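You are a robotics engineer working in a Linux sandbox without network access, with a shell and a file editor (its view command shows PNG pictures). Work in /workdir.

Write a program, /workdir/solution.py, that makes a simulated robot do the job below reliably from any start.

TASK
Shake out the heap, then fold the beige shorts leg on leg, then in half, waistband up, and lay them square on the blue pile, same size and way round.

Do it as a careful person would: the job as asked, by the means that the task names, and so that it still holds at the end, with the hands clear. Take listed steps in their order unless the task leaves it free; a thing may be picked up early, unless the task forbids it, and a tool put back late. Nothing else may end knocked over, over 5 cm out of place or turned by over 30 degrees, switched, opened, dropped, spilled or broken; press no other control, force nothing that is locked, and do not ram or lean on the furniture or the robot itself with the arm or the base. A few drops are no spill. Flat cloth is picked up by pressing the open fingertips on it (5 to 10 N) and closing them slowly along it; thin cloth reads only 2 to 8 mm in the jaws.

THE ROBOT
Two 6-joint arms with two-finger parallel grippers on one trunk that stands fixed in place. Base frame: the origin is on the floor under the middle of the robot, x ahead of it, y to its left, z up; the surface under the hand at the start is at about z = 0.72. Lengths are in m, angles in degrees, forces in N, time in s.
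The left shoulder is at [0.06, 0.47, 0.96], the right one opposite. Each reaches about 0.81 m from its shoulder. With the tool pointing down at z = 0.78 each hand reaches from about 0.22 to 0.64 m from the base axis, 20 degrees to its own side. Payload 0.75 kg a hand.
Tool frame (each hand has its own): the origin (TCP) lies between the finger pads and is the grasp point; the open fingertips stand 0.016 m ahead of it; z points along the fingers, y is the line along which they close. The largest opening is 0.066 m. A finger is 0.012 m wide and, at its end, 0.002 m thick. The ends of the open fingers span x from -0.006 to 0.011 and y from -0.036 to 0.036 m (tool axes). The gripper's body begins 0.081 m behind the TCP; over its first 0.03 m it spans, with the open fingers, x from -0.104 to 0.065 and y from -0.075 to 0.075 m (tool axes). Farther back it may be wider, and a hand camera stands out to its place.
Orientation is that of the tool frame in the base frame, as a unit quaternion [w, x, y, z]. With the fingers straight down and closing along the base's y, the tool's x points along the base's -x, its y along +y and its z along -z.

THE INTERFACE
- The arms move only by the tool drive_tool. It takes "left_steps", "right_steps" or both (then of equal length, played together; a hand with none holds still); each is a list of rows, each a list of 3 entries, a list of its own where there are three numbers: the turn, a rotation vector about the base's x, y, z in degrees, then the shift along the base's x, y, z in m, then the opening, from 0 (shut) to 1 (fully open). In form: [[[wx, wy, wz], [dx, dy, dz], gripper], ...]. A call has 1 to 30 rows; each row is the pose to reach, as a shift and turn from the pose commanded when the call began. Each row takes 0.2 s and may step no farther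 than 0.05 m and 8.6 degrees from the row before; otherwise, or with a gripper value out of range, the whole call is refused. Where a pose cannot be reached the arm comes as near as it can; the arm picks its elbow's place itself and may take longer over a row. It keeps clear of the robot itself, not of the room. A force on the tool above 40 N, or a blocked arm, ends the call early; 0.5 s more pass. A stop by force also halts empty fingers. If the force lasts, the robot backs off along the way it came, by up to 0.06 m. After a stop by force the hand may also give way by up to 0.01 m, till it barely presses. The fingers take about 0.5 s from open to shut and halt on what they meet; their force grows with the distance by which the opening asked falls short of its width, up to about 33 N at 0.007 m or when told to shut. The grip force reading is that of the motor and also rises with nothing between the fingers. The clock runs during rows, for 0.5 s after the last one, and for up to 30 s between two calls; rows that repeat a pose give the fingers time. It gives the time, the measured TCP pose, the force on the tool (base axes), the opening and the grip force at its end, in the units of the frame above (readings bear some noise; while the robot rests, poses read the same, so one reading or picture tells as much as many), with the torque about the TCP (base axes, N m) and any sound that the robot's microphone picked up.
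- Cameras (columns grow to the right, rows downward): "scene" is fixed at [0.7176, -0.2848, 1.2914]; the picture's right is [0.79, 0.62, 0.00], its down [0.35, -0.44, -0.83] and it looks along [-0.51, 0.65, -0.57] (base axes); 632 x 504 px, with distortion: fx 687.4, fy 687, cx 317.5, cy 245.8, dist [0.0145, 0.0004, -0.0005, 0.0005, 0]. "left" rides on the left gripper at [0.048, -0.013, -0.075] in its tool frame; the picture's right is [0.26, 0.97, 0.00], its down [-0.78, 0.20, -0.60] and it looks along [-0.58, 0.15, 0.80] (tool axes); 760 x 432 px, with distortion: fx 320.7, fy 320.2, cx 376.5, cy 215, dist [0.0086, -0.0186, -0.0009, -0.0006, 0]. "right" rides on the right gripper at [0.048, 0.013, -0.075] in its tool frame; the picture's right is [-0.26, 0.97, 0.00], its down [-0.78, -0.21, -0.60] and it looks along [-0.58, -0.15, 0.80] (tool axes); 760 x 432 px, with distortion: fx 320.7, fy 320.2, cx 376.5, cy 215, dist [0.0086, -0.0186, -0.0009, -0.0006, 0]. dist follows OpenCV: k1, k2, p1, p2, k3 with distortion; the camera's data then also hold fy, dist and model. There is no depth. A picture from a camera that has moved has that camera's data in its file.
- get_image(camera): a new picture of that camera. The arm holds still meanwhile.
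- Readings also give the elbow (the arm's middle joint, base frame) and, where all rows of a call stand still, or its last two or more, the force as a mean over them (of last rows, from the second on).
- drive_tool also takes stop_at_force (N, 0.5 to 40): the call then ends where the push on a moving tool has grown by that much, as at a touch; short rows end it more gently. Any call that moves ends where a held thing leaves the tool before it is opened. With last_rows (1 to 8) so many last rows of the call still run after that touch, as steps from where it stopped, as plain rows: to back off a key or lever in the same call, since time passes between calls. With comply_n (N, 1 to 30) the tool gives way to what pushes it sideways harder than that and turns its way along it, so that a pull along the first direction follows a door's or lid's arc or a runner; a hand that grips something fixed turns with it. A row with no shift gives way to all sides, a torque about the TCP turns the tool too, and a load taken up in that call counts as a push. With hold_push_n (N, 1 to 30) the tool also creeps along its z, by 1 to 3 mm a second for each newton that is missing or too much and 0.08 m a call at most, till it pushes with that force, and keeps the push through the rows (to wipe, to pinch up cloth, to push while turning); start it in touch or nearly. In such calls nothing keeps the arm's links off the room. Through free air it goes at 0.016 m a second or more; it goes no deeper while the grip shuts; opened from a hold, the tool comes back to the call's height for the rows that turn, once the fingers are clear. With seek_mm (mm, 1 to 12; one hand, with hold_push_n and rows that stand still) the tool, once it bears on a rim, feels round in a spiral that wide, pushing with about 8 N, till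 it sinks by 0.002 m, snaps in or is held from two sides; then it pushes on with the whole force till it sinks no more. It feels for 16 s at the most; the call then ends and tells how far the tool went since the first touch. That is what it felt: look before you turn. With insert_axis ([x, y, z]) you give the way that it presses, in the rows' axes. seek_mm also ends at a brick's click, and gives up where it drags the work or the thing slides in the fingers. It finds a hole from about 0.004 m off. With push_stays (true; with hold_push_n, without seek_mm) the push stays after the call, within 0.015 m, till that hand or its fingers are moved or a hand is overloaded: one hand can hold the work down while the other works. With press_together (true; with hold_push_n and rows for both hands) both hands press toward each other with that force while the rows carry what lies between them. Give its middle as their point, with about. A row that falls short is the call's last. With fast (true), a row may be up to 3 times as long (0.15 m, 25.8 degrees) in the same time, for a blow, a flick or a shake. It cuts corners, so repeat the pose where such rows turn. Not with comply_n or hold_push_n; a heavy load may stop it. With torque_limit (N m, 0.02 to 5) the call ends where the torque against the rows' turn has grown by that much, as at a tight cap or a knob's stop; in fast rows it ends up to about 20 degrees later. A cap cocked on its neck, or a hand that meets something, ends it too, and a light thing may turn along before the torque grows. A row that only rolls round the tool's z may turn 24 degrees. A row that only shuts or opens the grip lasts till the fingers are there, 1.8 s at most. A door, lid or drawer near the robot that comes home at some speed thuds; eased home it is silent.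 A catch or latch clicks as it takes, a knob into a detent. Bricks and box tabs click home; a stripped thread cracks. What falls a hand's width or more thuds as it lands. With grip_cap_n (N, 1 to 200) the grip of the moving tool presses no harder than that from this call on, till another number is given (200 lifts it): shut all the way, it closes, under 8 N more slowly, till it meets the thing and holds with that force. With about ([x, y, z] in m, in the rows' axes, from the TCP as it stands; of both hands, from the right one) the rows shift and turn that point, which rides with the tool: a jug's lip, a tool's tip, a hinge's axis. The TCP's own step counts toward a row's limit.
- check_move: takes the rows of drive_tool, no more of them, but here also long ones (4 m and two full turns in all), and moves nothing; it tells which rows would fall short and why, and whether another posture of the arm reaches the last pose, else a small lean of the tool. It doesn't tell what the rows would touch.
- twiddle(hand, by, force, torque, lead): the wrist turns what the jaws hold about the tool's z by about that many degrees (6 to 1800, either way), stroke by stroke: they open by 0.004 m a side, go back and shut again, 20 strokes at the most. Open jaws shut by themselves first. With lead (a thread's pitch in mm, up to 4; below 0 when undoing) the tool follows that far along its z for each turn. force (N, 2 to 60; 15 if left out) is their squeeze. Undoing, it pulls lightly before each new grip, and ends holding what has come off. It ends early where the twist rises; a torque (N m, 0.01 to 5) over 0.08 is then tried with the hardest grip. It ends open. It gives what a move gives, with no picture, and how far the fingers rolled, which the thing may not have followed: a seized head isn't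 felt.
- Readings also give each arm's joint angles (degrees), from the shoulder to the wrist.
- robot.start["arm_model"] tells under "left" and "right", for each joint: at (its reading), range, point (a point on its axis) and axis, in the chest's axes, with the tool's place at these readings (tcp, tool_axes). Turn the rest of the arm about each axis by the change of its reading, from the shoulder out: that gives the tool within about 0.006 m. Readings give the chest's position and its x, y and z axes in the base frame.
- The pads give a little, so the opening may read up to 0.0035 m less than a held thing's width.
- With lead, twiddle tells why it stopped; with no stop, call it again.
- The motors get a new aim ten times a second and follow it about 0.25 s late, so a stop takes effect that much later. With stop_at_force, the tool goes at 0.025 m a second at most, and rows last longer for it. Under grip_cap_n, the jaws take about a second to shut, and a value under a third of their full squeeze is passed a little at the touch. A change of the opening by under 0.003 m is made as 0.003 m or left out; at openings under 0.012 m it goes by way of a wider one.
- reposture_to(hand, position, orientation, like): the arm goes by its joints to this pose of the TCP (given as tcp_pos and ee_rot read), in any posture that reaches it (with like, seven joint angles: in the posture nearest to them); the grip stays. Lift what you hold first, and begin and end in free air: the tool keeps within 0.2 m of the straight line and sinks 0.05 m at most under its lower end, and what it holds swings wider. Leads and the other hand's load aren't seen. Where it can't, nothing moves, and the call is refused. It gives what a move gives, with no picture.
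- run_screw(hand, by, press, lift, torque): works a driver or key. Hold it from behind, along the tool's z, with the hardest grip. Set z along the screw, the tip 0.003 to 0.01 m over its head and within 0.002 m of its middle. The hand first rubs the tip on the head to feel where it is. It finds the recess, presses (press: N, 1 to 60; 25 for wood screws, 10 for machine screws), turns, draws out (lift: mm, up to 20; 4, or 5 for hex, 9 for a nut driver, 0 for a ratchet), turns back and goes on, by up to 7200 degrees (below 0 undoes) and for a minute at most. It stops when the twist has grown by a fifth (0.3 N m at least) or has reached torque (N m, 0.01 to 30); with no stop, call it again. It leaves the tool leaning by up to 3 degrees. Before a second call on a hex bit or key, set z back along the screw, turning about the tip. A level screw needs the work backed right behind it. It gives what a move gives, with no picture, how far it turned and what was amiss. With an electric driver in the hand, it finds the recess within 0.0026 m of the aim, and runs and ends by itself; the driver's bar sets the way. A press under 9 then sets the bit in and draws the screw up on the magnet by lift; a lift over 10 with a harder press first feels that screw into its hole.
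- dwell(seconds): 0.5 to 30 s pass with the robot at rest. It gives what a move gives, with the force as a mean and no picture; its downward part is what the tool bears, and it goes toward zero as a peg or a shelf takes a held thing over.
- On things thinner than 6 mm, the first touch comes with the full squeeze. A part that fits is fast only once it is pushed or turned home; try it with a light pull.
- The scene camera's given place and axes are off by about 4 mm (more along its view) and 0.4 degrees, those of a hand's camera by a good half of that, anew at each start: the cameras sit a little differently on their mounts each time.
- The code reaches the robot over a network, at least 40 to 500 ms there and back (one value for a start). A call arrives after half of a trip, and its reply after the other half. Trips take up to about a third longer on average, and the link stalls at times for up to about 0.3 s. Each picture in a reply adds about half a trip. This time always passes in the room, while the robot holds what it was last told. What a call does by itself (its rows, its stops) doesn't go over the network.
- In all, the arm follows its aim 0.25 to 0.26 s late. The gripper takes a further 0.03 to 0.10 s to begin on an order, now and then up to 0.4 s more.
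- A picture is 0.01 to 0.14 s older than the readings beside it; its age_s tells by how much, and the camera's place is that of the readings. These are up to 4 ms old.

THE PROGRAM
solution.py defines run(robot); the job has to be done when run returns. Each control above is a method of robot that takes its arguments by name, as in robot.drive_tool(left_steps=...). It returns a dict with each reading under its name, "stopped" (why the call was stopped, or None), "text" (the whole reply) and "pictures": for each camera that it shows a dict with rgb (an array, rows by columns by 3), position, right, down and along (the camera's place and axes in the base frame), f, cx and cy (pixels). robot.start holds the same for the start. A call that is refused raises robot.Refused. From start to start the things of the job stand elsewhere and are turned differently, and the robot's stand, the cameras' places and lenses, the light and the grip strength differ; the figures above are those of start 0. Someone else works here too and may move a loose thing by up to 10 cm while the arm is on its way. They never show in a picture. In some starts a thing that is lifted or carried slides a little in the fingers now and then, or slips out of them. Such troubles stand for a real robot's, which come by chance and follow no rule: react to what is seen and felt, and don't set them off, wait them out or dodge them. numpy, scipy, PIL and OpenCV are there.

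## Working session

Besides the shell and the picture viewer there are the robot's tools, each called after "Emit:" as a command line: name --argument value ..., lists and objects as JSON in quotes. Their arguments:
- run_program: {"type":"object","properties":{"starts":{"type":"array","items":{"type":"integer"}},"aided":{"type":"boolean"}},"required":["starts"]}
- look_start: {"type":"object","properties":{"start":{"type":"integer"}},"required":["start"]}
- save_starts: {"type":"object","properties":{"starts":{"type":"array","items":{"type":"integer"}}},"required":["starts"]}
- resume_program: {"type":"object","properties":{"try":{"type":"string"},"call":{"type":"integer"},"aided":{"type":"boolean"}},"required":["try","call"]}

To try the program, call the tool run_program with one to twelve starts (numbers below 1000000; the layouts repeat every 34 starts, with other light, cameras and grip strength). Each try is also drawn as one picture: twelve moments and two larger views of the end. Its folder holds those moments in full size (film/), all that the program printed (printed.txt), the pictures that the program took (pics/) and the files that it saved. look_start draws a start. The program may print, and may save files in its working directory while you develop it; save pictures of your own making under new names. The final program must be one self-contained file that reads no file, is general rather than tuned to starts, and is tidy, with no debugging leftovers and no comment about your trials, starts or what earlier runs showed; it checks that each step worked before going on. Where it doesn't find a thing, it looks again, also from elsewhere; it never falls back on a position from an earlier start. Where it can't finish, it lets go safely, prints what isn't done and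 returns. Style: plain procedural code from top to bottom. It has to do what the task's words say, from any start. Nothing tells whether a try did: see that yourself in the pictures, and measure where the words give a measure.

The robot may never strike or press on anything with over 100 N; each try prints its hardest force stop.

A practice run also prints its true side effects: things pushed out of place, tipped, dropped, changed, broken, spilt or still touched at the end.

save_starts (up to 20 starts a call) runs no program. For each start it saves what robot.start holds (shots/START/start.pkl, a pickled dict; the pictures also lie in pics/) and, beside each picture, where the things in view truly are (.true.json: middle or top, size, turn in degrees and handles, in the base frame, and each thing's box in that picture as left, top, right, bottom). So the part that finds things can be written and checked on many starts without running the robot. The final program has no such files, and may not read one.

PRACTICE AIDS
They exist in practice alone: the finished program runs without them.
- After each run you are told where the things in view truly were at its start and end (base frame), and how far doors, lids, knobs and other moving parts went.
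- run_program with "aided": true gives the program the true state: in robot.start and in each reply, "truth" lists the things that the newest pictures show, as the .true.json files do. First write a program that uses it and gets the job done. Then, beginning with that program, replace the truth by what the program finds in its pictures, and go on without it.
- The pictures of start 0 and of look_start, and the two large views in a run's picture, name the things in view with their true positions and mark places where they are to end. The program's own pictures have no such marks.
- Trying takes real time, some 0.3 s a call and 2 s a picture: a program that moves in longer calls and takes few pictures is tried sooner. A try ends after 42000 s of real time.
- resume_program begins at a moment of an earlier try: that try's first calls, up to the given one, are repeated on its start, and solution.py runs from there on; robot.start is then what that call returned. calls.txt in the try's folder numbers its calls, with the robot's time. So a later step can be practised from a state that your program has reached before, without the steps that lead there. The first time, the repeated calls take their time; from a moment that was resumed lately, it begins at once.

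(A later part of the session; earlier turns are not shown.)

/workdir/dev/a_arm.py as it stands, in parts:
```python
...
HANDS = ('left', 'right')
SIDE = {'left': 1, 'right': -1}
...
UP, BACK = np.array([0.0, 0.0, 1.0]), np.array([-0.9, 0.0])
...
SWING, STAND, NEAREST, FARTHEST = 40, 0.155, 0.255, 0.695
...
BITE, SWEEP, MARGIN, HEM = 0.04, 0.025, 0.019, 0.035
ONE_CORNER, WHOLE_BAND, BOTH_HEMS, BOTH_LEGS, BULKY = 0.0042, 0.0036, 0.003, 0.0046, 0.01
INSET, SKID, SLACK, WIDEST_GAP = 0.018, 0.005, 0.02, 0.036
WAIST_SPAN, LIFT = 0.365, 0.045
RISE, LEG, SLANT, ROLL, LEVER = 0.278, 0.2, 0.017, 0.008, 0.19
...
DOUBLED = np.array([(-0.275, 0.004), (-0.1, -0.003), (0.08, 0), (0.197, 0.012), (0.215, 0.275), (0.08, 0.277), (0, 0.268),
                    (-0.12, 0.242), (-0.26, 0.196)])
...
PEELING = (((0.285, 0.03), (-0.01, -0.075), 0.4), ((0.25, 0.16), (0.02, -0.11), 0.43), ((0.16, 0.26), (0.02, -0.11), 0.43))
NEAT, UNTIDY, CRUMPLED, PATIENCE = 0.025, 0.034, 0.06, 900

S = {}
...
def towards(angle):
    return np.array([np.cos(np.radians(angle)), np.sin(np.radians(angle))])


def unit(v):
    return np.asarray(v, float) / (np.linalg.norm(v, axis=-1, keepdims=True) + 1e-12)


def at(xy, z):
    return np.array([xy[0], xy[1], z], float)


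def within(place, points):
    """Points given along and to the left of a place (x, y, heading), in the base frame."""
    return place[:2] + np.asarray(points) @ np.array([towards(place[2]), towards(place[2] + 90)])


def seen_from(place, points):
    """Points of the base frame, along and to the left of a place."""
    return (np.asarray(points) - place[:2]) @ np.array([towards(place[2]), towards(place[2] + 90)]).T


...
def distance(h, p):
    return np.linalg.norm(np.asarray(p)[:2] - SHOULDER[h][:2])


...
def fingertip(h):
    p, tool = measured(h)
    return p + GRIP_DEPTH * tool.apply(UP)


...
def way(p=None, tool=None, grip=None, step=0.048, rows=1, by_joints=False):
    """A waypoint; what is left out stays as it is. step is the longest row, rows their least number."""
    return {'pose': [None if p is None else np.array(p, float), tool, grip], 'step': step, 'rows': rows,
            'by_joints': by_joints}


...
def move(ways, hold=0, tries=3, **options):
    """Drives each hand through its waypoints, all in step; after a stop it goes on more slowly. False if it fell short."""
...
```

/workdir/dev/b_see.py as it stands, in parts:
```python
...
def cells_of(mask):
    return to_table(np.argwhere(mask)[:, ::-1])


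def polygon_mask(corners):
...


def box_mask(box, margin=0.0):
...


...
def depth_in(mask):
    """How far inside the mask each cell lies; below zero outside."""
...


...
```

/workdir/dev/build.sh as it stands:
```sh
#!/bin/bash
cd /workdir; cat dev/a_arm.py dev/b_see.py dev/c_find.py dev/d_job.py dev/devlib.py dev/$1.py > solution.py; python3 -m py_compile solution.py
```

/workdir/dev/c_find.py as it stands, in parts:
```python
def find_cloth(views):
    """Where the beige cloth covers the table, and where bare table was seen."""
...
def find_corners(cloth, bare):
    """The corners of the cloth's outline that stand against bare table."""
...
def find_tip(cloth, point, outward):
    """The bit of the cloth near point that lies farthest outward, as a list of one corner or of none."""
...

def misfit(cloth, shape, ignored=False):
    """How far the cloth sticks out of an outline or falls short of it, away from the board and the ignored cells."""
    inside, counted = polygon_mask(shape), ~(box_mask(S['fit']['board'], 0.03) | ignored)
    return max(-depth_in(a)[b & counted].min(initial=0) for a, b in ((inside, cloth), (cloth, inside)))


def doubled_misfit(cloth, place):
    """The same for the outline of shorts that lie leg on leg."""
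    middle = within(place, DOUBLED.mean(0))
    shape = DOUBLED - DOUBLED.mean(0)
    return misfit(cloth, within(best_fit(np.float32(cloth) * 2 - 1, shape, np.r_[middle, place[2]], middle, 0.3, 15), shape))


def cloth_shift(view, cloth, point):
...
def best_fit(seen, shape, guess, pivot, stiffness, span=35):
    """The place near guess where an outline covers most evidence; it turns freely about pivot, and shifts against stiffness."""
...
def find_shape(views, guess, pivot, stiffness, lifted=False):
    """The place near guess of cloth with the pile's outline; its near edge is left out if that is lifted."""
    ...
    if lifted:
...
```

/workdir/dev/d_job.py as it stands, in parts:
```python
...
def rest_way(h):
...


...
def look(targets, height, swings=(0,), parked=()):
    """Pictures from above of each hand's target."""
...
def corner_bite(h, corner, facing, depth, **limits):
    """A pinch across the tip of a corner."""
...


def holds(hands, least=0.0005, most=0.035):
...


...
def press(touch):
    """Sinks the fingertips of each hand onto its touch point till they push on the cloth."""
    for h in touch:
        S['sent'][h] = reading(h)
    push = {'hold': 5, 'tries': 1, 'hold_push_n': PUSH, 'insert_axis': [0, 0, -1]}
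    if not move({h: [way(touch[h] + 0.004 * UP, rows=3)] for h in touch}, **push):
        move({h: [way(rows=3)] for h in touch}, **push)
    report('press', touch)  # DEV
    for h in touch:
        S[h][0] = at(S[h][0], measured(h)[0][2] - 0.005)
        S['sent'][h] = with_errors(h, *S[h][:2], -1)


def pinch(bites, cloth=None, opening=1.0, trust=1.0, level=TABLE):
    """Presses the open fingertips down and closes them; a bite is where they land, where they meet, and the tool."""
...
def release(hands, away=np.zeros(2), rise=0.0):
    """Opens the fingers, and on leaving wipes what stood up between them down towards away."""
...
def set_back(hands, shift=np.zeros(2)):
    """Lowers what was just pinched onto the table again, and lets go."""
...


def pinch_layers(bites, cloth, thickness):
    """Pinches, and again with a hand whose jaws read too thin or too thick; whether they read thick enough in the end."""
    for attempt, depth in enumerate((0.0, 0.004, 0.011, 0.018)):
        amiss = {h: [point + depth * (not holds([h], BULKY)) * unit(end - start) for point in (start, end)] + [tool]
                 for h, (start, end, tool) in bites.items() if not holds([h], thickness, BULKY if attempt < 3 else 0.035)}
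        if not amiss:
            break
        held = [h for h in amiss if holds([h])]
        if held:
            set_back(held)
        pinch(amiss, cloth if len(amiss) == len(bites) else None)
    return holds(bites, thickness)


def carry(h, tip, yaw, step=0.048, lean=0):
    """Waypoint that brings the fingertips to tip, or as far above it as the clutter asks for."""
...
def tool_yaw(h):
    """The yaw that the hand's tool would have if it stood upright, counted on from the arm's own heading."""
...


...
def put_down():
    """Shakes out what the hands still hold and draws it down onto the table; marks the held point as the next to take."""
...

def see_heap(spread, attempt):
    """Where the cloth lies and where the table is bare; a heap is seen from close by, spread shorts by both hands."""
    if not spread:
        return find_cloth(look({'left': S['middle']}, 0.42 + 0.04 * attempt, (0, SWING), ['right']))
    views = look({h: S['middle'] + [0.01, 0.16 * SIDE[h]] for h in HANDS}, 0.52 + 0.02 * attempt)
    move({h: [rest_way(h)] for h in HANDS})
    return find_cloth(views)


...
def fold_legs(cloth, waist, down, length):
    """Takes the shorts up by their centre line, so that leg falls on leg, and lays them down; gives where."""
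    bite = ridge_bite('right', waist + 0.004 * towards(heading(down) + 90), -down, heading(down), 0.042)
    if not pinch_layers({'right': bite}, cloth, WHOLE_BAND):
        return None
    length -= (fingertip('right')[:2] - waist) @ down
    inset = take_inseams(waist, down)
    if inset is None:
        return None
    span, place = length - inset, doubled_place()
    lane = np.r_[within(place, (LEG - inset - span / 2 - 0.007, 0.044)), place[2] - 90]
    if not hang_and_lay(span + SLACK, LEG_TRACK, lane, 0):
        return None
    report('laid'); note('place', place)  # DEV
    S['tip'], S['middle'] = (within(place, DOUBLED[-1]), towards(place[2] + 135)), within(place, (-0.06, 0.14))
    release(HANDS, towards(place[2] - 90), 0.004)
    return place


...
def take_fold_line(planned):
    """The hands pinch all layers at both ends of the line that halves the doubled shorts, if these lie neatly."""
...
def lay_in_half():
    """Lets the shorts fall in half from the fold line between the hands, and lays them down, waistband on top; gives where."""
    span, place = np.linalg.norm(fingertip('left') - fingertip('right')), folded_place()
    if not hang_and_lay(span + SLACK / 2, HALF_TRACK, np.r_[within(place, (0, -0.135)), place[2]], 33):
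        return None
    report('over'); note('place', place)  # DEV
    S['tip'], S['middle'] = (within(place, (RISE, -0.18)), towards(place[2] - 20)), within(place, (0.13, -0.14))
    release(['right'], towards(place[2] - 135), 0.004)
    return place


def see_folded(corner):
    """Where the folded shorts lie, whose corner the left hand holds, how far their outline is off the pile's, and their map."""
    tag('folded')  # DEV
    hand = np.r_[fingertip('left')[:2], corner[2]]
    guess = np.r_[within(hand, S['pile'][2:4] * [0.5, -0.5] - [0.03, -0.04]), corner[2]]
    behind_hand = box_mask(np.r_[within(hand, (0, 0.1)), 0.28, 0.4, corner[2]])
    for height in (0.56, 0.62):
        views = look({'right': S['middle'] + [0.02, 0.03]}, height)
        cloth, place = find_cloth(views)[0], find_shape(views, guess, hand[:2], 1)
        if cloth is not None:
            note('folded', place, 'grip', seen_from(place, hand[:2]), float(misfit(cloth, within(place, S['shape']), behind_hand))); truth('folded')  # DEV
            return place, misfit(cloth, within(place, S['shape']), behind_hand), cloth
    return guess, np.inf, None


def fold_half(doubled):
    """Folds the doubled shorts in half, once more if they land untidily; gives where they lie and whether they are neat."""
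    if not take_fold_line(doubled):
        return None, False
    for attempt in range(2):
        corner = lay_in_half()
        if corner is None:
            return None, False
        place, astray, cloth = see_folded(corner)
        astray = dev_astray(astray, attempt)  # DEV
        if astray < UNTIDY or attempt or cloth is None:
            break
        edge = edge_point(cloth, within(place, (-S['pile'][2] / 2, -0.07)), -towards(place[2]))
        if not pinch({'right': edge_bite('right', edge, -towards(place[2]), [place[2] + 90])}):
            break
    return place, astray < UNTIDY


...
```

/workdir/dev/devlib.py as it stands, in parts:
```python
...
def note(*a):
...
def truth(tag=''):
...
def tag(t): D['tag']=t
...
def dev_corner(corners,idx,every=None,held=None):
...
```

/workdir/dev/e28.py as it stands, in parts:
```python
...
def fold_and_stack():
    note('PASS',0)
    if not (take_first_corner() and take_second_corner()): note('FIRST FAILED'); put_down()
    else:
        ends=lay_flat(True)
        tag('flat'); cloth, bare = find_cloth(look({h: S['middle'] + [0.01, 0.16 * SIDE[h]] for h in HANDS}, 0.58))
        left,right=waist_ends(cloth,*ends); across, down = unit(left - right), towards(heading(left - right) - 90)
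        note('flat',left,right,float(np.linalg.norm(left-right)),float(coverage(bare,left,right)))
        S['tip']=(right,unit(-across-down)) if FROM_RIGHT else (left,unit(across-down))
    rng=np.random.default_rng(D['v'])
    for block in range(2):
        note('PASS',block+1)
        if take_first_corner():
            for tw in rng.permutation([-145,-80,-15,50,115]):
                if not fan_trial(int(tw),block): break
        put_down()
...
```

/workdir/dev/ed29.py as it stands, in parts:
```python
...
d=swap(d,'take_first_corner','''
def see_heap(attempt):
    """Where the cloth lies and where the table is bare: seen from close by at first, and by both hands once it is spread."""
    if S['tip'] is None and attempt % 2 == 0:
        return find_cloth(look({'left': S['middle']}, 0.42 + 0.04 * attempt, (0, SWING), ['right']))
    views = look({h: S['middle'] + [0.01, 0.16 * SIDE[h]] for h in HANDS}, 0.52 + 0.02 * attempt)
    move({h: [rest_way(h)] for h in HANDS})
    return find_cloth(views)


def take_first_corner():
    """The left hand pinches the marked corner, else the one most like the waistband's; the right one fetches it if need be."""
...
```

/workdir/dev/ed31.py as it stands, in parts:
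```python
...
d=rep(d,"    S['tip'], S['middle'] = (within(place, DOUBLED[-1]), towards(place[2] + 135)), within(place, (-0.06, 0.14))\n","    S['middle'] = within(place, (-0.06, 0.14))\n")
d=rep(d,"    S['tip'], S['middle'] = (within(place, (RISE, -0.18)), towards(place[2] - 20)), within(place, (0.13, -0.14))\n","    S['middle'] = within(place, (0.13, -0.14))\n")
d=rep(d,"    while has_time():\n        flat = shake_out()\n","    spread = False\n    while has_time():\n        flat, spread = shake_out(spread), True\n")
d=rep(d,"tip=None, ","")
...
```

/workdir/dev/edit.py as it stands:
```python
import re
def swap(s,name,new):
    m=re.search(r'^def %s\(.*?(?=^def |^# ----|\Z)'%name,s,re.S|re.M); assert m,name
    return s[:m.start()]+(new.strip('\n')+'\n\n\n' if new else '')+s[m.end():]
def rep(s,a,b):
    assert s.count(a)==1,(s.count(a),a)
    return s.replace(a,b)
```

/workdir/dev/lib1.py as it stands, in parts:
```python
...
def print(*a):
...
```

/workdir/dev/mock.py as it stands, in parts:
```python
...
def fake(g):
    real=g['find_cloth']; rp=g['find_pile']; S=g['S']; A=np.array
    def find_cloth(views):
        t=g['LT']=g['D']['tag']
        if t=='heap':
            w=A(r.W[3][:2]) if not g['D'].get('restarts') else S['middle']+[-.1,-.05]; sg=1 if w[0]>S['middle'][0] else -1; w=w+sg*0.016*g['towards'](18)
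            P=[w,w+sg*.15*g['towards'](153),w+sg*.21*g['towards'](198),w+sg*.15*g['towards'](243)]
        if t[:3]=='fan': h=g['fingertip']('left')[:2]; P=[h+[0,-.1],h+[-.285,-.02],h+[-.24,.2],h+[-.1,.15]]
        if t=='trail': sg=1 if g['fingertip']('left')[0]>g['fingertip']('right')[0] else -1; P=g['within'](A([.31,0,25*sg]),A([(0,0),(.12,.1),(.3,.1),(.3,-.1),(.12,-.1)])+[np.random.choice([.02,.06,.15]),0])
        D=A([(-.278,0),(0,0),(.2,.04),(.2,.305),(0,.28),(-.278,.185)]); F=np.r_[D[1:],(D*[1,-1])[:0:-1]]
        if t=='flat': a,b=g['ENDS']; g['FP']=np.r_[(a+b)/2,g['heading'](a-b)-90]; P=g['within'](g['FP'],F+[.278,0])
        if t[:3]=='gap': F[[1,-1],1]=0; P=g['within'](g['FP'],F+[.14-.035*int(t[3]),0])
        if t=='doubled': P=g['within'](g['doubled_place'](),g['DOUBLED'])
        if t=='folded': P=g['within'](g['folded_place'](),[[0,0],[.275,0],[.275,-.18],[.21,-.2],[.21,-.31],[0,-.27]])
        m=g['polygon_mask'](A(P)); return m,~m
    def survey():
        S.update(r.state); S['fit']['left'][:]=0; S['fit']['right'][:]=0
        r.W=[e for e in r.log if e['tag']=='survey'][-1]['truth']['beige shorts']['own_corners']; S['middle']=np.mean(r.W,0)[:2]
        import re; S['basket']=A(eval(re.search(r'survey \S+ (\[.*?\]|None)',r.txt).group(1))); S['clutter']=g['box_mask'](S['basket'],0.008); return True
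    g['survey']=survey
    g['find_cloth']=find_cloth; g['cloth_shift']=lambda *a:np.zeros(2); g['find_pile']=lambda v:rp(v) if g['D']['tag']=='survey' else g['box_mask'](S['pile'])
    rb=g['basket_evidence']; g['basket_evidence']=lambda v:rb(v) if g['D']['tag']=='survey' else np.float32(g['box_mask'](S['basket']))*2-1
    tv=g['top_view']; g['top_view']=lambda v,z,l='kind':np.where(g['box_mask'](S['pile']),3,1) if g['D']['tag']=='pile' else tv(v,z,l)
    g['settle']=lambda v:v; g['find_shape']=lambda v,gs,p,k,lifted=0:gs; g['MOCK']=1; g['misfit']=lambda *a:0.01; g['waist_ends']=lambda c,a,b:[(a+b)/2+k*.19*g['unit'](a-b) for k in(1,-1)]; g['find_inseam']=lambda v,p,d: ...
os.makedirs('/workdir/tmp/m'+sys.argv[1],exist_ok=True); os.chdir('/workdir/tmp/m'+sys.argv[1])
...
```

```bash
cd /workdir/dev; cat > ed33.py <<'EOF'
from edit import *
a,c,d=(open(f+'_030.py').read() for f in('a_arm','c_find','d_job'))
a=rep(a,"ONE_CORNER, WHOLE_BAND, BOTH_HEMS, BOTH_LEGS, BULKY = 0.0042, 0.0036, 0.003, 0.0046, 0.01\n",
"ONE_CORNER, WHOLE_BAND, BOTH_HEMS, BULKY = 0.0042, 0.0036, 0.003, 0.01\nBOTH_LEGS = {'left': (0.0046, BULKY), 'right': (0.0052, 0.0083)}\n")
a=rep(a,"NEAT, UNTIDY, CRUMPLED, PATIENCE = 0.025, 0.034, 0.06, 900","NEAT, UNTIDY, CRUMPLED, PATIENCE = 0.025, np.array([0.034, 0.055]), 0.06, 1200")
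c=swap(c,'misfit','''
def misfit(cloth, shape, ignored=False):
    """How far the cloth sticks out of an outline, and how far it falls short, away from the board and the ignored cells."""
    inside, counted = polygon_mask(shape), ~(box_mask(S['fit']['board'], 0.03) | ignored)
    return np.array([-depth_in(a)[b & counted].min(initial=0) for a, b in ((inside, cloth), (cloth, inside))])
''')
c=swap(c,'doubled_misfit','''
def doubled_misfit(cloth, place):
    """The larger of the two for the outline of shorts that lie leg on leg."""
    middle, shape = within(place, DOUBLED.mean(0)), DOUBLED - DOUBLED.mean(0)
    place = best_fit(np.float32(cloth) * 2 - 1, shape, np.r_[middle, place[2]], middle, 0.3, 15)
    return misfit(cloth, within(place, shape)).max()
''')
d=rep(d,"push = {'hold': 5,","push = {'hold': 7,")
d=rep(d,"way(touch[h] + 0.004 * UP, rows=3)","way(touch[h] + 0.012 * UP, rows=2)")
d=swap(d,'pinch_layers','''
def pinch_layers(bites, cloth, widths):
    """Pinches, and again with a hand whose jaws read outside its widths; whether all read thick enough in the end."""
    for attempt, depth in enumerate((0.0, 0.004, 0.011, 0.018)):
        amiss = {h: [point + depth * (not holds([h], widths[h][1])) * unit(end - start) for point in (start, end)] + [tool]
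                 for h, (start, end, tool) in bites.items() if not holds([h], *widths[h][:1 if attempt == 3 else 2])}
        if not amiss:
            break
        held = [h for h in amiss if holds([h])]
        if held:
            set_back(held)
        pinch(amiss, cloth if len(amiss) == len(bites) else None)
    return all(holds([h], widths[h][0]) for h in bites)
''')
d=rep(d,"pinch_layers({'right': bite}, cloth, WHOLE_BAND)","pinch_layers({'right': bite}, cloth, {'right': (WHOLE_BAND, BULKY)})")
d=swap(d,'see_heap','''
def see_heap(attempt):
    """Where the cloth lies and where the table is bare: from close by at a marked corner or the heap, else by both hands."""
    if attempt < 3:
        near = S['tip'][0] - 0.05 * S['tip'][1] if S['tip'] else S['middle']
        return find_cloth(look({'left': near}, 0.42 + 0.04 * attempt, (0, SWING), ['right']))
    views = look({h: S['middle'] + [0.01, 0.16 * SIDE[h]] for h in HANDS}, 0.52 + 0.02 * attempt)
    move({h: [rest_way(h)] for h in HANDS})
    return find_cloth(views)
''')
d=swap(d,'take_first_corner','''
def likely_corners(cloth, bare):
    """The corners of the cloth, the likeliest ends of the waistband first: one at the mark, then the sharpest."""
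    corners = sorted(find_corners(cloth, bare), key=roundness)
    if not S['tip']:
        return corners
    marked = [c for c in corners if np.linalg.norm(c['point'] - S['tip'][0]) < 0.06 and sum(c['edges']) @ S['tip'][1] < 0]
    return marked + find_tip(cloth, *S['tip']) + corners


def take_first_corner():
    """The left hand pinches an end of the waistband; the right one fetches it if it is out of reach."""
    for attempt in range(5):
        tag('heap')  # DEV
        cloth, bare = see_heap(attempt)
        if cloth is None:
            continue
        S['middle'], corners = cells_of(cloth).mean(0), likely_corners(cloth, bare)
        dev_corner(corners, (2, 3))  # DEV
        choices = ((h, corner, corner_bite(h, corner, facing, 0.016)) for corner in corners[:4]
                   for h, facing in (('left', 180), ('right', 0), ('right', 180)))
        h, corner, bite = next((choice for choice in choices if choice[2][2] is not None), (None,) * 3)
        if not (bite and pinch({h: bite}, cloth, 0.72, 0)):
            S['tip'] = S['tip'] if attempt < 2 else None
        elif h == 'right':
            put_down()
        elif attempt >= 2 or holds([h], most=ONE_CORNER):
            return True
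        else:
            outward = -unit(sum(corner['edges']))
            S['tip'] = corner['point'] + 0.03 * outward, outward
            set_back([h], 0.03 * outward)
    return False
''')
d=swap(d,'see_folded','''
def see_folded(corner):
    """Where the folded shorts lie, whose corner the left hand holds, and whether their outline is about the pile's."""
    tag('folded')  # DEV
    hand = np.r_[fingertip('left')[:2], corner[2]]
    guess = np.r_[within(hand, S['pile'][2:4] * [0.5, -0.5] - [0.03, -0.04]), corner[2]]
    behind_hand = box_mask(np.r_[within(hand, (0, 0.1)), 0.28, 0.4, corner[2]])
    for height in (0.56, 0.62):
        views = look({'right': S['middle'] + [0.02, 0.03]}, height)
        cloth, place = find_cloth(views)[0], find_shape(views, guess, hand[:2], 1)
        if cloth is not None:
            note('folded', place, 'grip', seen_from(place, hand[:2]), misfit(cloth, within(place, S['shape']), behind_hand)); truth('folded')  # DEV
            return place, (misfit(cloth, within(place, S['shape']), behind_hand) < UNTIDY).all()
    return guess, False
''')
d=swap(d,'fold_half','''
def fold_half(doubled):
    """Folds the doubled shorts in half; gives where they lie and whether they are neat."""
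    corner = lay_in_half() if take_fold_line(doubled) else None
    return (None, False) if corner is None else see_folded(corner)


def abandon(place):
    """Lets go of untidily folded shorts where the left hand reaches their waistband's upper corner, and marks that."""
    S['tip'], shift = (within(place, (0.14, -0.045)), towards(place[2] - 35)), np.zeros(2)
    if distance('left', S['tip'][0]) > FARTHEST - 0.05:
        shift = 0.04 * towards(place[2] + 135)
        move({'left': [carry('left', fingertip('left') + at(shift, 0.005), tool_yaw('left'), 0.02)]})
    S['tip'] = S['tip'][0] + shift, S['tip'][1]
    release(['left'], towards(place[2] + 165), 0.004)
''')
d=rep(d,"""        put_down()
    return 'the shorts could""","""        if place is not None:
            abandon(place)
        put_down()
    return 'the shorts could""")
for f,s in zip(('a_arm','c_find','d_job'),(a,c,d)): open(f+'.py','w').write(s)
EOF
python3 ed33.py; cat t_rs.py | head -30; ls /workdir/runs | tail -3; grep -l "folded \[" /workdir/runs/0{29,30}_start*/log.txt | head -30 | xargs grep -hE "\] folded" | cut -c1-150
```

```text
import re,glob,sys,pickle,numpy as np
# per fan: pass number, which true corner the left hand holds, distance of the other W, result
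for d in sorted(sum((glob.glob('/workdir/runs/%s_start*'%r) for r in sys.argv[1].split(',')),[])):
    try: L=open(d+'/log.txt').read().split('\n'); P=pickle.load(open(d+'/log.pkl','rb'))
    except Exception: continue
    ev=[(float(m[1]),m[2],m[3]) for m in (re.match(r'\[\d+\|([\d.]+)\] (\w+) ?(.*)',l) for l in L) if m]
    ps=[t for t,k,r in ev if k=='PASS']+[1e9]; out=[]
    for i in range(1,len(ps)-1):
        F=[e for e in P if e['tag'].startswith('fan') and ps[i]<e['t']<ps[i+1]]
        if not F: out.append('%d:-'%i); continue
        e=F[0]; c=np.array(e['truth']['beige shorts']['own_corners']); dd=np.linalg.norm(c-e['reply']['left_tcp_pos'],axis=1)
        fl=[r.split()[-2:] for t,k,r in ev if k=='flat' and ps[i]<t<ps[i+1]]
        out.append('%d@%d: d%s w%.1f %s'%(i,e['t'],(dd*100).round().astype(int).tolist(),e['reply']['left_width']*1000,fl[:1]))
    if out: print(d.split('/')[-1],' | '.join(out))
032_start334
032_start336
032_start337
[1084|189.7] folded [0.471, 0.064, -10.0] grip [-0.098, 0.106] 0.019
[1351|213.5] folded [0.469, 0.052, -14.0] grip [-0.104, 0.102] 0.03
[1140|201.3] folded [0.466, 0.035, -8.0] grip [-0.098, 0.098] 0.017
[1446|220.5] folded [0.457, 0.057, -12.0] grip [-0.088, 0.08] 0.016
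[1492|227.9] folded [0.427, 0.025, -25.0] grip [-0.096, 0.082] 0.048
[1769|253.0] folded [0.45, 0.029, -14.0] grip [-0.101, 0.089] 0.035
[3474|506.4] folded [0.444, 0.04, -20.0] grip [-0.098, 0.069] 0.03
[1529|263.2] folded [0.475, 0.251, -48.0] grip [-0.096, 0.079] 0.028
[1429|253.1] folded [0.473, 0.151, -27.0] grip [-0.098, 0.105] 0.034
[1693|277.5] folded [0.48, 0.143, -23.0] grip [-0.101, 0.111] 0.022
[1581|225.0] folded [0.451, 0.054, -21.0] grip [-0.103, 0.108] 0.025
[1324|198.5] folded [0.468, 0.093, -20.0] grip [-0.105, 0.111] 0.02
[1902|267.2] folded [0.444, 0.038, -15.0] grip [-0.097, 0.086] 0.032
[1463|213.4] folded [0.492, 0.072, -14.0] grip [-0.098, 0.101] 0.021
[1700|251.4] folded [0.481, 0.128, -14.0] grip [-0.089, 0.098] 0.019
[1352|202.0] folded [0.479, 0.141, -31.0] grip [-0.106, 0.115] 0.019
[1298|194.1] folded [0.482, 0.204, -42.0] grip [-0.101, 0.11] 0.022
[1414|235.8] folded [0.491, 0.198, -41.0] grip [-0.104, 0.11] 0.023
[1590|230.8] folded [0.466, 0.239, -34.0] grip [-0.096, 0.078] 0.042
[1276|191.8] folded [0.484, 0.104, -31.0] grip [-0.118, 0.131] 0.02
[1522|237.8] folded [0.451, 0.127, -25.0] grip [-0.092, 0.091] 0.059
[1860|262.8] folded [0.449, 0.111, -26.0] grip [-0.1, 0.09] 0.07
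[1301|199.1] folded [0.482, 0.213, -38.0] grip [-0.096, 0.102] 0.02
```

```bash
cd /workdir/dev; cat >> ed33.py <<'EOF'
d=rep(d,"    S['tip'], S['middle'] = (within(place, (RISE, -0.18)), towards(place[2] - 20)), within(place, (0.13, -0.14))\n","    S['middle'] = within(place, (0.13, -0.14))\n")
open('d_job.py','w').write(d)
EOF
python3 ed33.py
cat > e33.py <<'EOF'
DEV_END=700
FORCE=0
def variant(v):
    return {'FORCE':1} if v%4 else {}
class DevStop(Exception): pass
_record=record
def record(*a):
    _record(*a)
    if S['reply']['time_s']>DEV_END+60*(D['tag'] in('basket','carry','end','final')) and not globals().get('MOCK'): raise DevStop
_so=shake_out
def shake_out():
    D['restarts']=D.get('restarts',-1)+1; note('PASS',D['restarts'])
    return _so()
_pl=pinch_layers
def pinch_layers(bites,cloth,widths):
    if FORCE and len(bites)==2 and not D.get('forced'):
        D['forced']=1
        _pl({'left':bites['left']},cloth,widths)
        for o in (0.35,0.45,0.6):
            if pinch({'right':bites['right']},None,o): break
        note('FORCED',o,S['reply']['right_width']*1000)
        return holds(HANDS)
    r=_pl(bites,cloth,widths); note('layers',r,[round(S['reply'][h+'_width']*1000,1) for h in bites]); return r
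_fs=fold_and_stack
def fold_and_stack():
    r=_fs(); note('RESULT',r); return r
_run=run
def run(robot):
    try: _run(robot)
    except DevStop: print('dev stop')
EOF
sed -i "s/g\['misfit'\]=lambda \*a:0.01/g['misfit']=lambda *a:np.array([0.01 if g['D'].get('restarts') or g['D']['tag']!='folded' or not os.environ.get('BAD') else 0.05,0.01])/" mock.py
./build.sh e33; cd /workdir; (python3 dev/mock.py 181 185 & BAD=1 python3 dev/mock.py 153 90 & BAD=1 python3 dev/mock.py 200 & wait) 2>&1 | cut -c1-170 | tail -60
```

```text
[2|137.4] place [0.57, 0.1, 103.0]
[2|169.5] FORCED 0.35 5.0
[3|177.8] place [0.43, 0.31, -25.0]
[4|207.9] RESULT the blue pile has shifted
[1|135.0] place [0.57, 0.06, 106.0]
[1|167.3] FORCED 0.35 5.0
[2|175.6] place [0.385, 0.19, -10.0]
[5|310.9] place [0.57, 0.06, 106.0]
[6|382.2] place [0.385, 0.19, -10.0]
[7|411.7] RESULT None
[1|138.0] place [0.58, 0.09, 103.0]
[2|170.3] FORCED 0.35 5.0
[3|178.6] place [0.4, 0.25, -15.0]
[4|313.9] place [0.58, 0.09, 103.0]
[6|385.0] place [0.4, 0.25, -15.0]
[8|414.9] RESULT None
200 t 342.0 hover gap (0.113, 'f4', 'motor') row 2 / 4 end 0.118 [array([0.54, 0.07, 0.79]), array([0.35, 0.05, 0.87])]
200 t 352.2 hover gap (0.112, 'f4', 'motor') row 8 / 10 end 0.114 [array([0.54, 0.07, 0.79]), array([0.35, 0.05, 0.85])]
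200 t 354.9 hover gap (0.107, 'f4', 'motor') row 2 / 4 end 0.112 [array([0.54, 0.07, 0.79]), array([0.35, 0.05, 0.87])]
200 t 365.1 hover gap (0.106, 'f4', 'motor') row 8 / 10 end 0.109 [array([0.54, 0.07, 0.79]), array([0.36, 0.05, 0.85])]
200 t 367.8 hover gap (0.102, 'f4', 'motor') row 2 / 4 end 0.107 [array([0.54, 0.07, 0.79]), array([0.36, 0.05, 0.87])]
200 time 435 basket
[1|136.6] place [0.57, 0.11, 103.0]
[3|168.7] FORCED 0.35 5.0
[3|177.0] place [0.505, 0.385, -40.0]
[4|207.7] RESULT None
Not done: the blue pile has shifted.
181 time 228 basket
185 time 229 basket
[1|116.9] no tool {'left': array([ 0.59, -0.01])}
[1|139.3] place [0.58, 0.07, 103.0]
[2|171.4] FORCED 0.35 5.0
[2|179.9] place [0.43, 0.235, -15.0]
[3|294.9] no tool {'left': array([ 0.59, -0.01])}
[3|317.3] place [0.58, 0.07, 103.0]
[4|388.4] place [0.43, 0.235, -15.0]
[5|418.9] RESULT None
153 t 365.0 hover gap (0.111, 'wr', 'motor') row 3 / 4 end 0.111 [array([0.53, 0.03, 0.79]), array([0.35, 0.  , 0.83])]
153 t 370.1 hover gap (0.114, 'y-', 'motor') row 2 / 7 end 0.114 [array([0.53, 0.03, 0.79]), array([0.36, 0.  , 0.74])]
153 time 430 basket
90 t 119.9 gap1 gap (0.098, 'motor', 'motor') row 2 / 12 end 0.155 [array([ 0.49, -0.04,  1.02]), array([ 0.17, -0.02,  0.9 ])]
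90 t 297.9 gap1 gap (0.098, 'motor', 'motor') row 2 / 12 end 0.155 [array([ 0.49, -0.04,  1.02]), array([ 0.17, -0.02,  0.9 ])]
90 t 368.5 hover gap (0.114, 'f4', 'motor') row 8 / 10 end 0.118 [array([0.54, 0.05, 0.79]), array([0.36, 0.03, 0.85])]
90 t 371.2 hover gap (0.111, 'f4', 'motor') row 2 / 4 end 0.114 [array([0.54, 0.05, 0.79]), array([0.36, 0.03, 0.87])]
90 time 439 basket
```

Emit:
run_program --starts '[340,342,343,345,346,349,351,354,357,361,364,369]' --aided true

```text
start 340: the program ran to its end; ended at 717 s after 375 calls; force stops 0; side effects: none; picture: runs/033_start340/film.png
truly, at the start (base frame, m): beige shorts middle [0.449, 0.131, 0.753], its own corners (two of the hem, then the upper outer ends) [[0.403, 0.141, 0.721], [0.412, 0.011, 0.721], [0.517, 0.013, 0.726], [0.542, 0.161, 0.722]], the middle of its top edge [0.469, 0.055, 0.721], 18% lying open; work basket middle [0.552, -0.249, 0.765], turned -9.0 degrees; folded blue shorts middle [0.417, 0.54, 0.752], turned -75.0 degrees; folded blue shorts middle [0.42, 0.548, 0.736], turned -77.0 degrees; pile board middle [0.419, 0.547, 0.724], turned -76.0 degrees
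truly, at the end (base frame, m): beige shorts middle [0.523, 0.02, 0.749], its own corners (two of the hem, then the upper outer ends) [[0.628, -0.044, 0.721], [0.528, 0.073, 0.721], [0.586, 0.02, 0.808], [0.321, 0.017, 0.729]], the middle of its top edge [0.489, -0.041, 0.769], 17% lying open
dev stop

start 342: the program ran to its end; ended at 709 s after 391 calls; force stops 0; side effects: shorts is still touched; picture: runs/033_start342/film.png
truly, at the start (base frame, m): beige shorts middle [0.461, -0.061, 0.753], its own corners (two of the hem, then the upper outer ends) [[0.507, -0.071, 0.721], [0.498, 0.059, 0.721], [0.393, 0.057, 0.726], [0.368, -0.091, 0.722]], the middle of its top edge [0.441, 0.015, 0.721], 18% lying open; work basket middle [0.628, -0.385, 0.765], turned -24.0 degrees
truly, at the end (base frame, m): beige shorts middle [0.408, 0.124, 0.745], its own corners (two of the hem, then the upper outer ends) [[0.393, 0.213, 0.722], [0.601, -0.004, 0.784], [0.517, 0.105, 0.73], [0.262, 0.332, 0.754]], the middle of its top edge [0.401, 0.205, 0.75], 33% lying open; pile board middle [0.453, 0.39, 0.724], turned -109.0 degrees; folded blue shorts middle [0.447, 0.387, 0.752], turned -108.0 degrees; folded blue shorts middle [0.455, 0.391, 0.736], turned -111.0 degrees
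dev stop

start 343: the program ran to its end; ended at 718 s after 336 calls; force stops 0; side effects: shorts is still touched; picture: runs/033_start343/film.png
truly, at the start (base frame, m): beige shorts middle [0.449, -0.019, 0.753], its own corners (two of the hem, then the upper outer ends) [[0.403, -0.009, 0.721], [0.412, -0.139, 0.721], [0.517, -0.137, 0.726], [0.542, 0.011, 0.722]], the middle of its top edge [0.469, -0.095, 0.721], 18% lying open; work basket middle [0.638, -0.421, 0.765], turned -3.0 degrees; folded blue shorts middle [0.458, 0.425, 0.752], turned -75.0 degrees
truly, at the end (base frame, m): beige shorts middle [0.438, 0.11, 0.751], its own corners (two of the hem, then the upper outer ends) [[0.346, 0.311, 0.759], [0.609, -0.064, 0.725], [0.322, 0.218, 0.722], [0.407, 0.126, 0.725]], the middle of its top edge [0.362, 0.174, 0.721], 31% lying open; folded blue shorts middle [0.458, 0.425, 0.752], turned -75.0 degrees; pile board middle [0.46, 0.431, 0.724], turned -76.0 degrees; folded blue shorts middle [0.461, 0.433, 0.736], turned -77.0 degrees
dev stop

start 345: the program ran to its end; ended at 706 s after 326 calls; force stops 0; side effects: none; picture: runs/033_start345/film.png
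truly, at the start (base frame, m): beige shorts middle [0.449, -0.019, 0.753], its own corners (two of the hem, then the upper outer ends) [[0.403, -0.009, 0.721], [0.412, -0.138, 0.721], [0.517, -0.137, 0.726], [0.542, 0.011, 0.722]], the middle of its top edge [0.469, -0.095, 0.721], 18% lying open; folded blue shorts middle [0.441, 0.371, 0.752], turned -110.0 degrees; pile board middle [0.447, 0.375, 0.724], turned -111.0 degrees; folded blue shorts middle [0.449, 0.375, 0.736], turned -112.0 degrees
truly, at the end (base frame, m): beige shorts middle [0.562, 0.031, 0.747], its own corners (two of the hem, then the upper outer ends) [[0.452, 0.028, 0.721], [0.494, 0.035, 0.728], [0.519, 0.01, 0.757], [0.468, 0.001, 0.775]], the middle of its top edge [0.344, 0.011, 0.722], 22% lying open
dev stop

start 346: the program ran to its end; ended at 703 s after 322 calls; force stops 0; side effects: none; picture: runs/033_start346/film.png
truly, at the start (base frame, m): beige shorts middle [0.411, 0.189, 0.753], its own corners (two of the hem, then the upper outer ends) [[0.457, 0.179, 0.721], [0.448, 0.309, 0.721], [0.343, 0.307, 0.726], [0.318, 0.159, 0.722]], the middle of its top edge [0.391, 0.265, 0.721], 18% lying open; folded blue shorts middle [0.401, 0.631, 0.752], turned -74.0 degrees; folded blue shorts middle [0.404, 0.638, 0.736], turned -76.0 degrees; pile board middle [0.403, 0.637, 0.724], turned -75.0 degrees; work basket middle [0.573, -0.131, 0.765], turned -9.0 degrees
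truly, at the end (base frame, m): beige shorts middle [0.5, 0.062, 0.744], its own corners (two of the hem, then the upper outer ends) [[0.48, 0.044, 0.721], [0.32, 0.083, 0.73], [0.617, -0.049, 0.727], [0.334, 0.08, 0.723]], the middle of its top edge [0.477, 0.007, 0.738], 22% lying open
dev stop

start 349: the program ran to its end; ended at 394 s after 183 calls; force stops 0; side effects: none; picture: runs/033_start349/film.png
truly, at the start (base frame, m): beige shorts middle [0.449, -0.019, 0.753], its own corners (two of the hem, then the upper outer ends) [[0.403, -0.009, 0.721], [0.412, -0.138, 0.721], [0.517, -0.137, 0.726], [0.542, 0.011, 0.722]], the middle of its top edge [0.469, -0.095, 0.721], 18% lying open; work basket middle [0.59, -0.376, 0.765], turned 15.0 degrees
truly, at the end (base frame, m): beige shorts middle [0.459, 0.42, 0.771], its own corners (two of the hem, then the upper outer ends) [[0.493, 0.237, 0.727], [0.615, 0.31, 0.757], [0.611, 0.428, 0.768], [0.575, 0.411, 0.802]], the middle of its top edge [0.55, 0.578, 0.769], 34% lying open; folded blue shorts middle [0.493, 0.421, 0.752], turned -71.0 degrees; folded blue shorts middle [0.496, 0.421, 0.736], turned -75.0 degrees; pile board middle [0.491, 0.419, 0.724], turned -75.0 degrees; work basket middle [0.588, -0.371, 0.765], turned 16.0 degrees

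start 351: the program ran to its end; ended at 714 s after 409 calls; force stops 0; side effects: none; picture: runs/033_start351/film.png
truly, at the start (base frame, m): beige shorts middle [0.449, 0.131, 0.753], its own corners (two of the hem, then the upper outer ends) [[0.403, 0.141, 0.721], [0.412, 0.011, 0.721], [0.517, 0.013, 0.726], [0.542, 0.161, 0.722]], the middle of its top edge [0.469, 0.055, 0.721], 18% lying open; folded blue shorts middle [0.388, 0.517, 0.752], turned -90.0 degrees; pile board middle [0.392, 0.523, 0.724], turned -91.0 degrees; folded blue shorts middle [0.394, 0.523, 0.736], turned -93.0 degrees
truly, at the end (base frame, m): beige shorts middle [0.521, 0.055, 0.745], its own corners (two of the hem, then the upper outer ends) [[0.412, 0.039, 0.721], [0.444, 0.019, 0.762], [0.521, 0.009, 0.769], [0.492, 0.054, 0.721]], the middle of its top edge [0.528, -0.062, 0.738], 19% lying open
dev stop

start 354: the program ran to its end; ended at 348 s after 165 calls; force stops 6, the hardest at 55 N; side effects: pile board was pushed out of place; picture: runs/033_start354/film.png
truly, at the start (base frame, m): beige shorts middle [0.461, 0.089, 0.753], its own corners (two of the hem, then the upper outer ends) [[0.507, 0.079, 0.721], [0.498, 0.209, 0.721], [0.393, 0.207, 0.726], [0.368, 0.059, 0.722]], the middle of its top edge [0.441, 0.165, 0.721], 18% lying open; folded blue shorts middle [0.412, 0.513, 0.752], turned -83.0 degrees; folded blue shorts middle [0.416, 0.519, 0.736], turned -86.0 degrees; pile board middle [0.415, 0.518, 0.724], turned -84.0 degrees
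truly, at the end (base frame, m): beige shorts middle [0.496, 0.192, 0.736], its own corners (two of the hem, then the upper outer ends) [[0.43, 0.13, 0.721], [0.594, 0.186, 0.721], [0.621, 0.113, 0.725], [0.582, 0.082, 0.74]], the middle of its top edge [0.666, 0.244, 0.746], 28% lying open; folded blue shorts middle [0.479, 0.466, 0.752], turned -73.0 degrees; folded blue shorts middle [0.482, 0.474, 0.736], turned -75.0 degrees; pile board middle [0.479, 0.474, 0.724], turned -74.0 degrees
Not done: the folded shorts lie 46.7 cm off the pile.

start 357: the program ran to its end; ended at 285 s after 163 calls; force stops 0; side effects: none; picture: runs/033_start357/film.png
truly, at the start (base frame, m): beige shorts middle [0.461, -0.06, 0.753], its own corners (two of the hem, then the upper outer ends) [[0.507, -0.071, 0.721], [0.498, 0.059, 0.721], [0.393, 0.058, 0.726], [0.368, -0.091, 0.722]], the middle of its top edge [0.441, 0.015, 0.721], 18% lying open; folded blue shorts middle [0.387, 0.389, 0.752], turned -101.0 degrees; pile board middle [0.391, 0.394, 0.724], turned -102.0 degrees; folded blue shorts middle [0.393, 0.394, 0.736], turned -103.0 degrees
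truly, at the end (base frame, m): beige shorts middle [0.393, 0.392, 0.773], its own corners (two of the hem, then the upper outer ends) [[0.354, 0.213, 0.723], [0.449, 0.215, 0.737], [0.541, 0.345, 0.76], [0.505, 0.347, 0.798]], the middle of its top edge [0.532, 0.518, 0.772], 34% lying open; folded blue shorts middle [0.386, 0.39, 0.752], turned -101.0 degrees; folded blue shorts middle [0.393, 0.395, 0.736], turned -103.0 degrees; pile board middle [0.391, 0.394, 0.724], turned -102.0 degrees

start 361: the program ran to its end; ended at 701 s after 386 calls; force stops 0; side effects: shorts is still touched; picture: runs/033_start361/film.png
truly, at the start (base frame, m): beige shorts middle [0.399, 0.181, 0.753], its own corners (two of the hem, then the upper outer ends) [[0.353, 0.191, 0.721], [0.362, 0.062, 0.721], [0.467, 0.063, 0.726], [0.492, 0.211, 0.722]], the middle of its top edge [0.419, 0.105, 0.721], 18% lying open; work basket middle [0.529, -0.188, 0.765], turned 8.0 degrees; folded blue shorts middle [0.408, 0.644, 0.752], turned -92.0 degrees; folded blue shorts middle [0.414, 0.649, 0.736], turned -95.0 degrees; pile board middle [0.412, 0.649, 0.724], turned -94.0 degrees
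truly, at the end (base frame, m): beige shorts middle [0.423, 0.233, 0.744], its own corners (two of the hem, then the upper outer ends) [[0.62, 0.103, 0.845], [0.36, 0.417, 0.721], [0.364, 0.366, 0.725], [0.408, 0.226, 0.727]], the middle of its top edge [0.392, 0.241, 0.722], 33% lying open; work basket middle [0.772, -0.24, 0.765], turned 3.0 degrees
dev stop

start 364: the program ran to its end; ended at 330 s after 166 calls; force stops 0; side effects: none; picture: runs/033_start364/film.png
truly, at the start (base frame, m): beige shorts middle [0.499, 0.081, 0.753], its own corners (two of the hem, then the upper outer ends) [[0.453, 0.091, 0.721], [0.462, -0.039, 0.721], [0.567, -0.037, 0.726], [0.592, 0.111, 0.722]], the middle of its top edge [0.519, 0.005, 0.721], 18% lying open; folded blue shorts middle [0.476, 0.476, 0.752], turned -88.0 degrees; folded blue shorts middle [0.482, 0.483, 0.736], turned -90.0 degrees; pile board middle [0.48, 0.482, 0.724], turned -89.0 degrees
truly, at the end (base frame, m): beige shorts middle [0.457, 0.497, 0.771], its own corners (two of the hem, then the upper outer ends) [[0.495, 0.321, 0.76], [0.521, 0.322, 0.761], [0.602, 0.464, 0.773], [0.606, 0.464, 0.79]], the middle of its top edge [0.616, 0.621, 0.763], 31% lying open; folded blue shorts middle [0.476, 0.477, 0.752], turned -88.0 degrees; folded blue shorts middle [0.482, 0.483, 0.736], turned -90.0 degrees; pile board middle [0.48, 0.482, 0.724], turned -89.0 degrees

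start 369: the program ran to its end; ended at 434 s after 210 calls; force stops 1, the hardest at 48 N; side effects: none; picture: runs/033_start369/film.png
truly, at the start (base frame, m): beige shorts middle [0.449, 0.181, 0.753], its own corners (two of the hem, then the upper outer ends) [[0.403, 0.191, 0.721], [0.412, 0.061, 0.721], [0.517, 0.063, 0.726], [0.542, 0.211, 0.722]], the middle of its top edge [0.469, 0.105, 0.721], 18% lying open; folded blue shorts middle [0.457, 0.618, 0.752], turned -70.0 degrees; folded blue shorts middle [0.46, 0.626, 0.736], turned -73.0 degrees; pile board middle [0.459, 0.625, 0.724], turned -71.0 degrees; work basket middle [0.556, -0.197, 0.765], turned 5.0 degrees
truly, at the end (base frame, m): beige shorts middle [0.446, 0.629, 0.769], its own corners (two of the hem, then the upper outer ends) [[0.536, 0.46, 0.761], [0.547, 0.471, 0.775], [0.603, 0.655, 0.771], [0.588, 0.623, 0.785]], the middle of its top edge [0.54, 0.803, 0.785], 33% lying open; folded blue shorts middle [0.496, 0.609, 0.752], turned -59.0 degrees; folded blue shorts middle [0.495, 0.616, 0.736], turned -64.0 degrees; pile board middle [0.484, 0.611, 0.724], turned -66.0 degrees
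```

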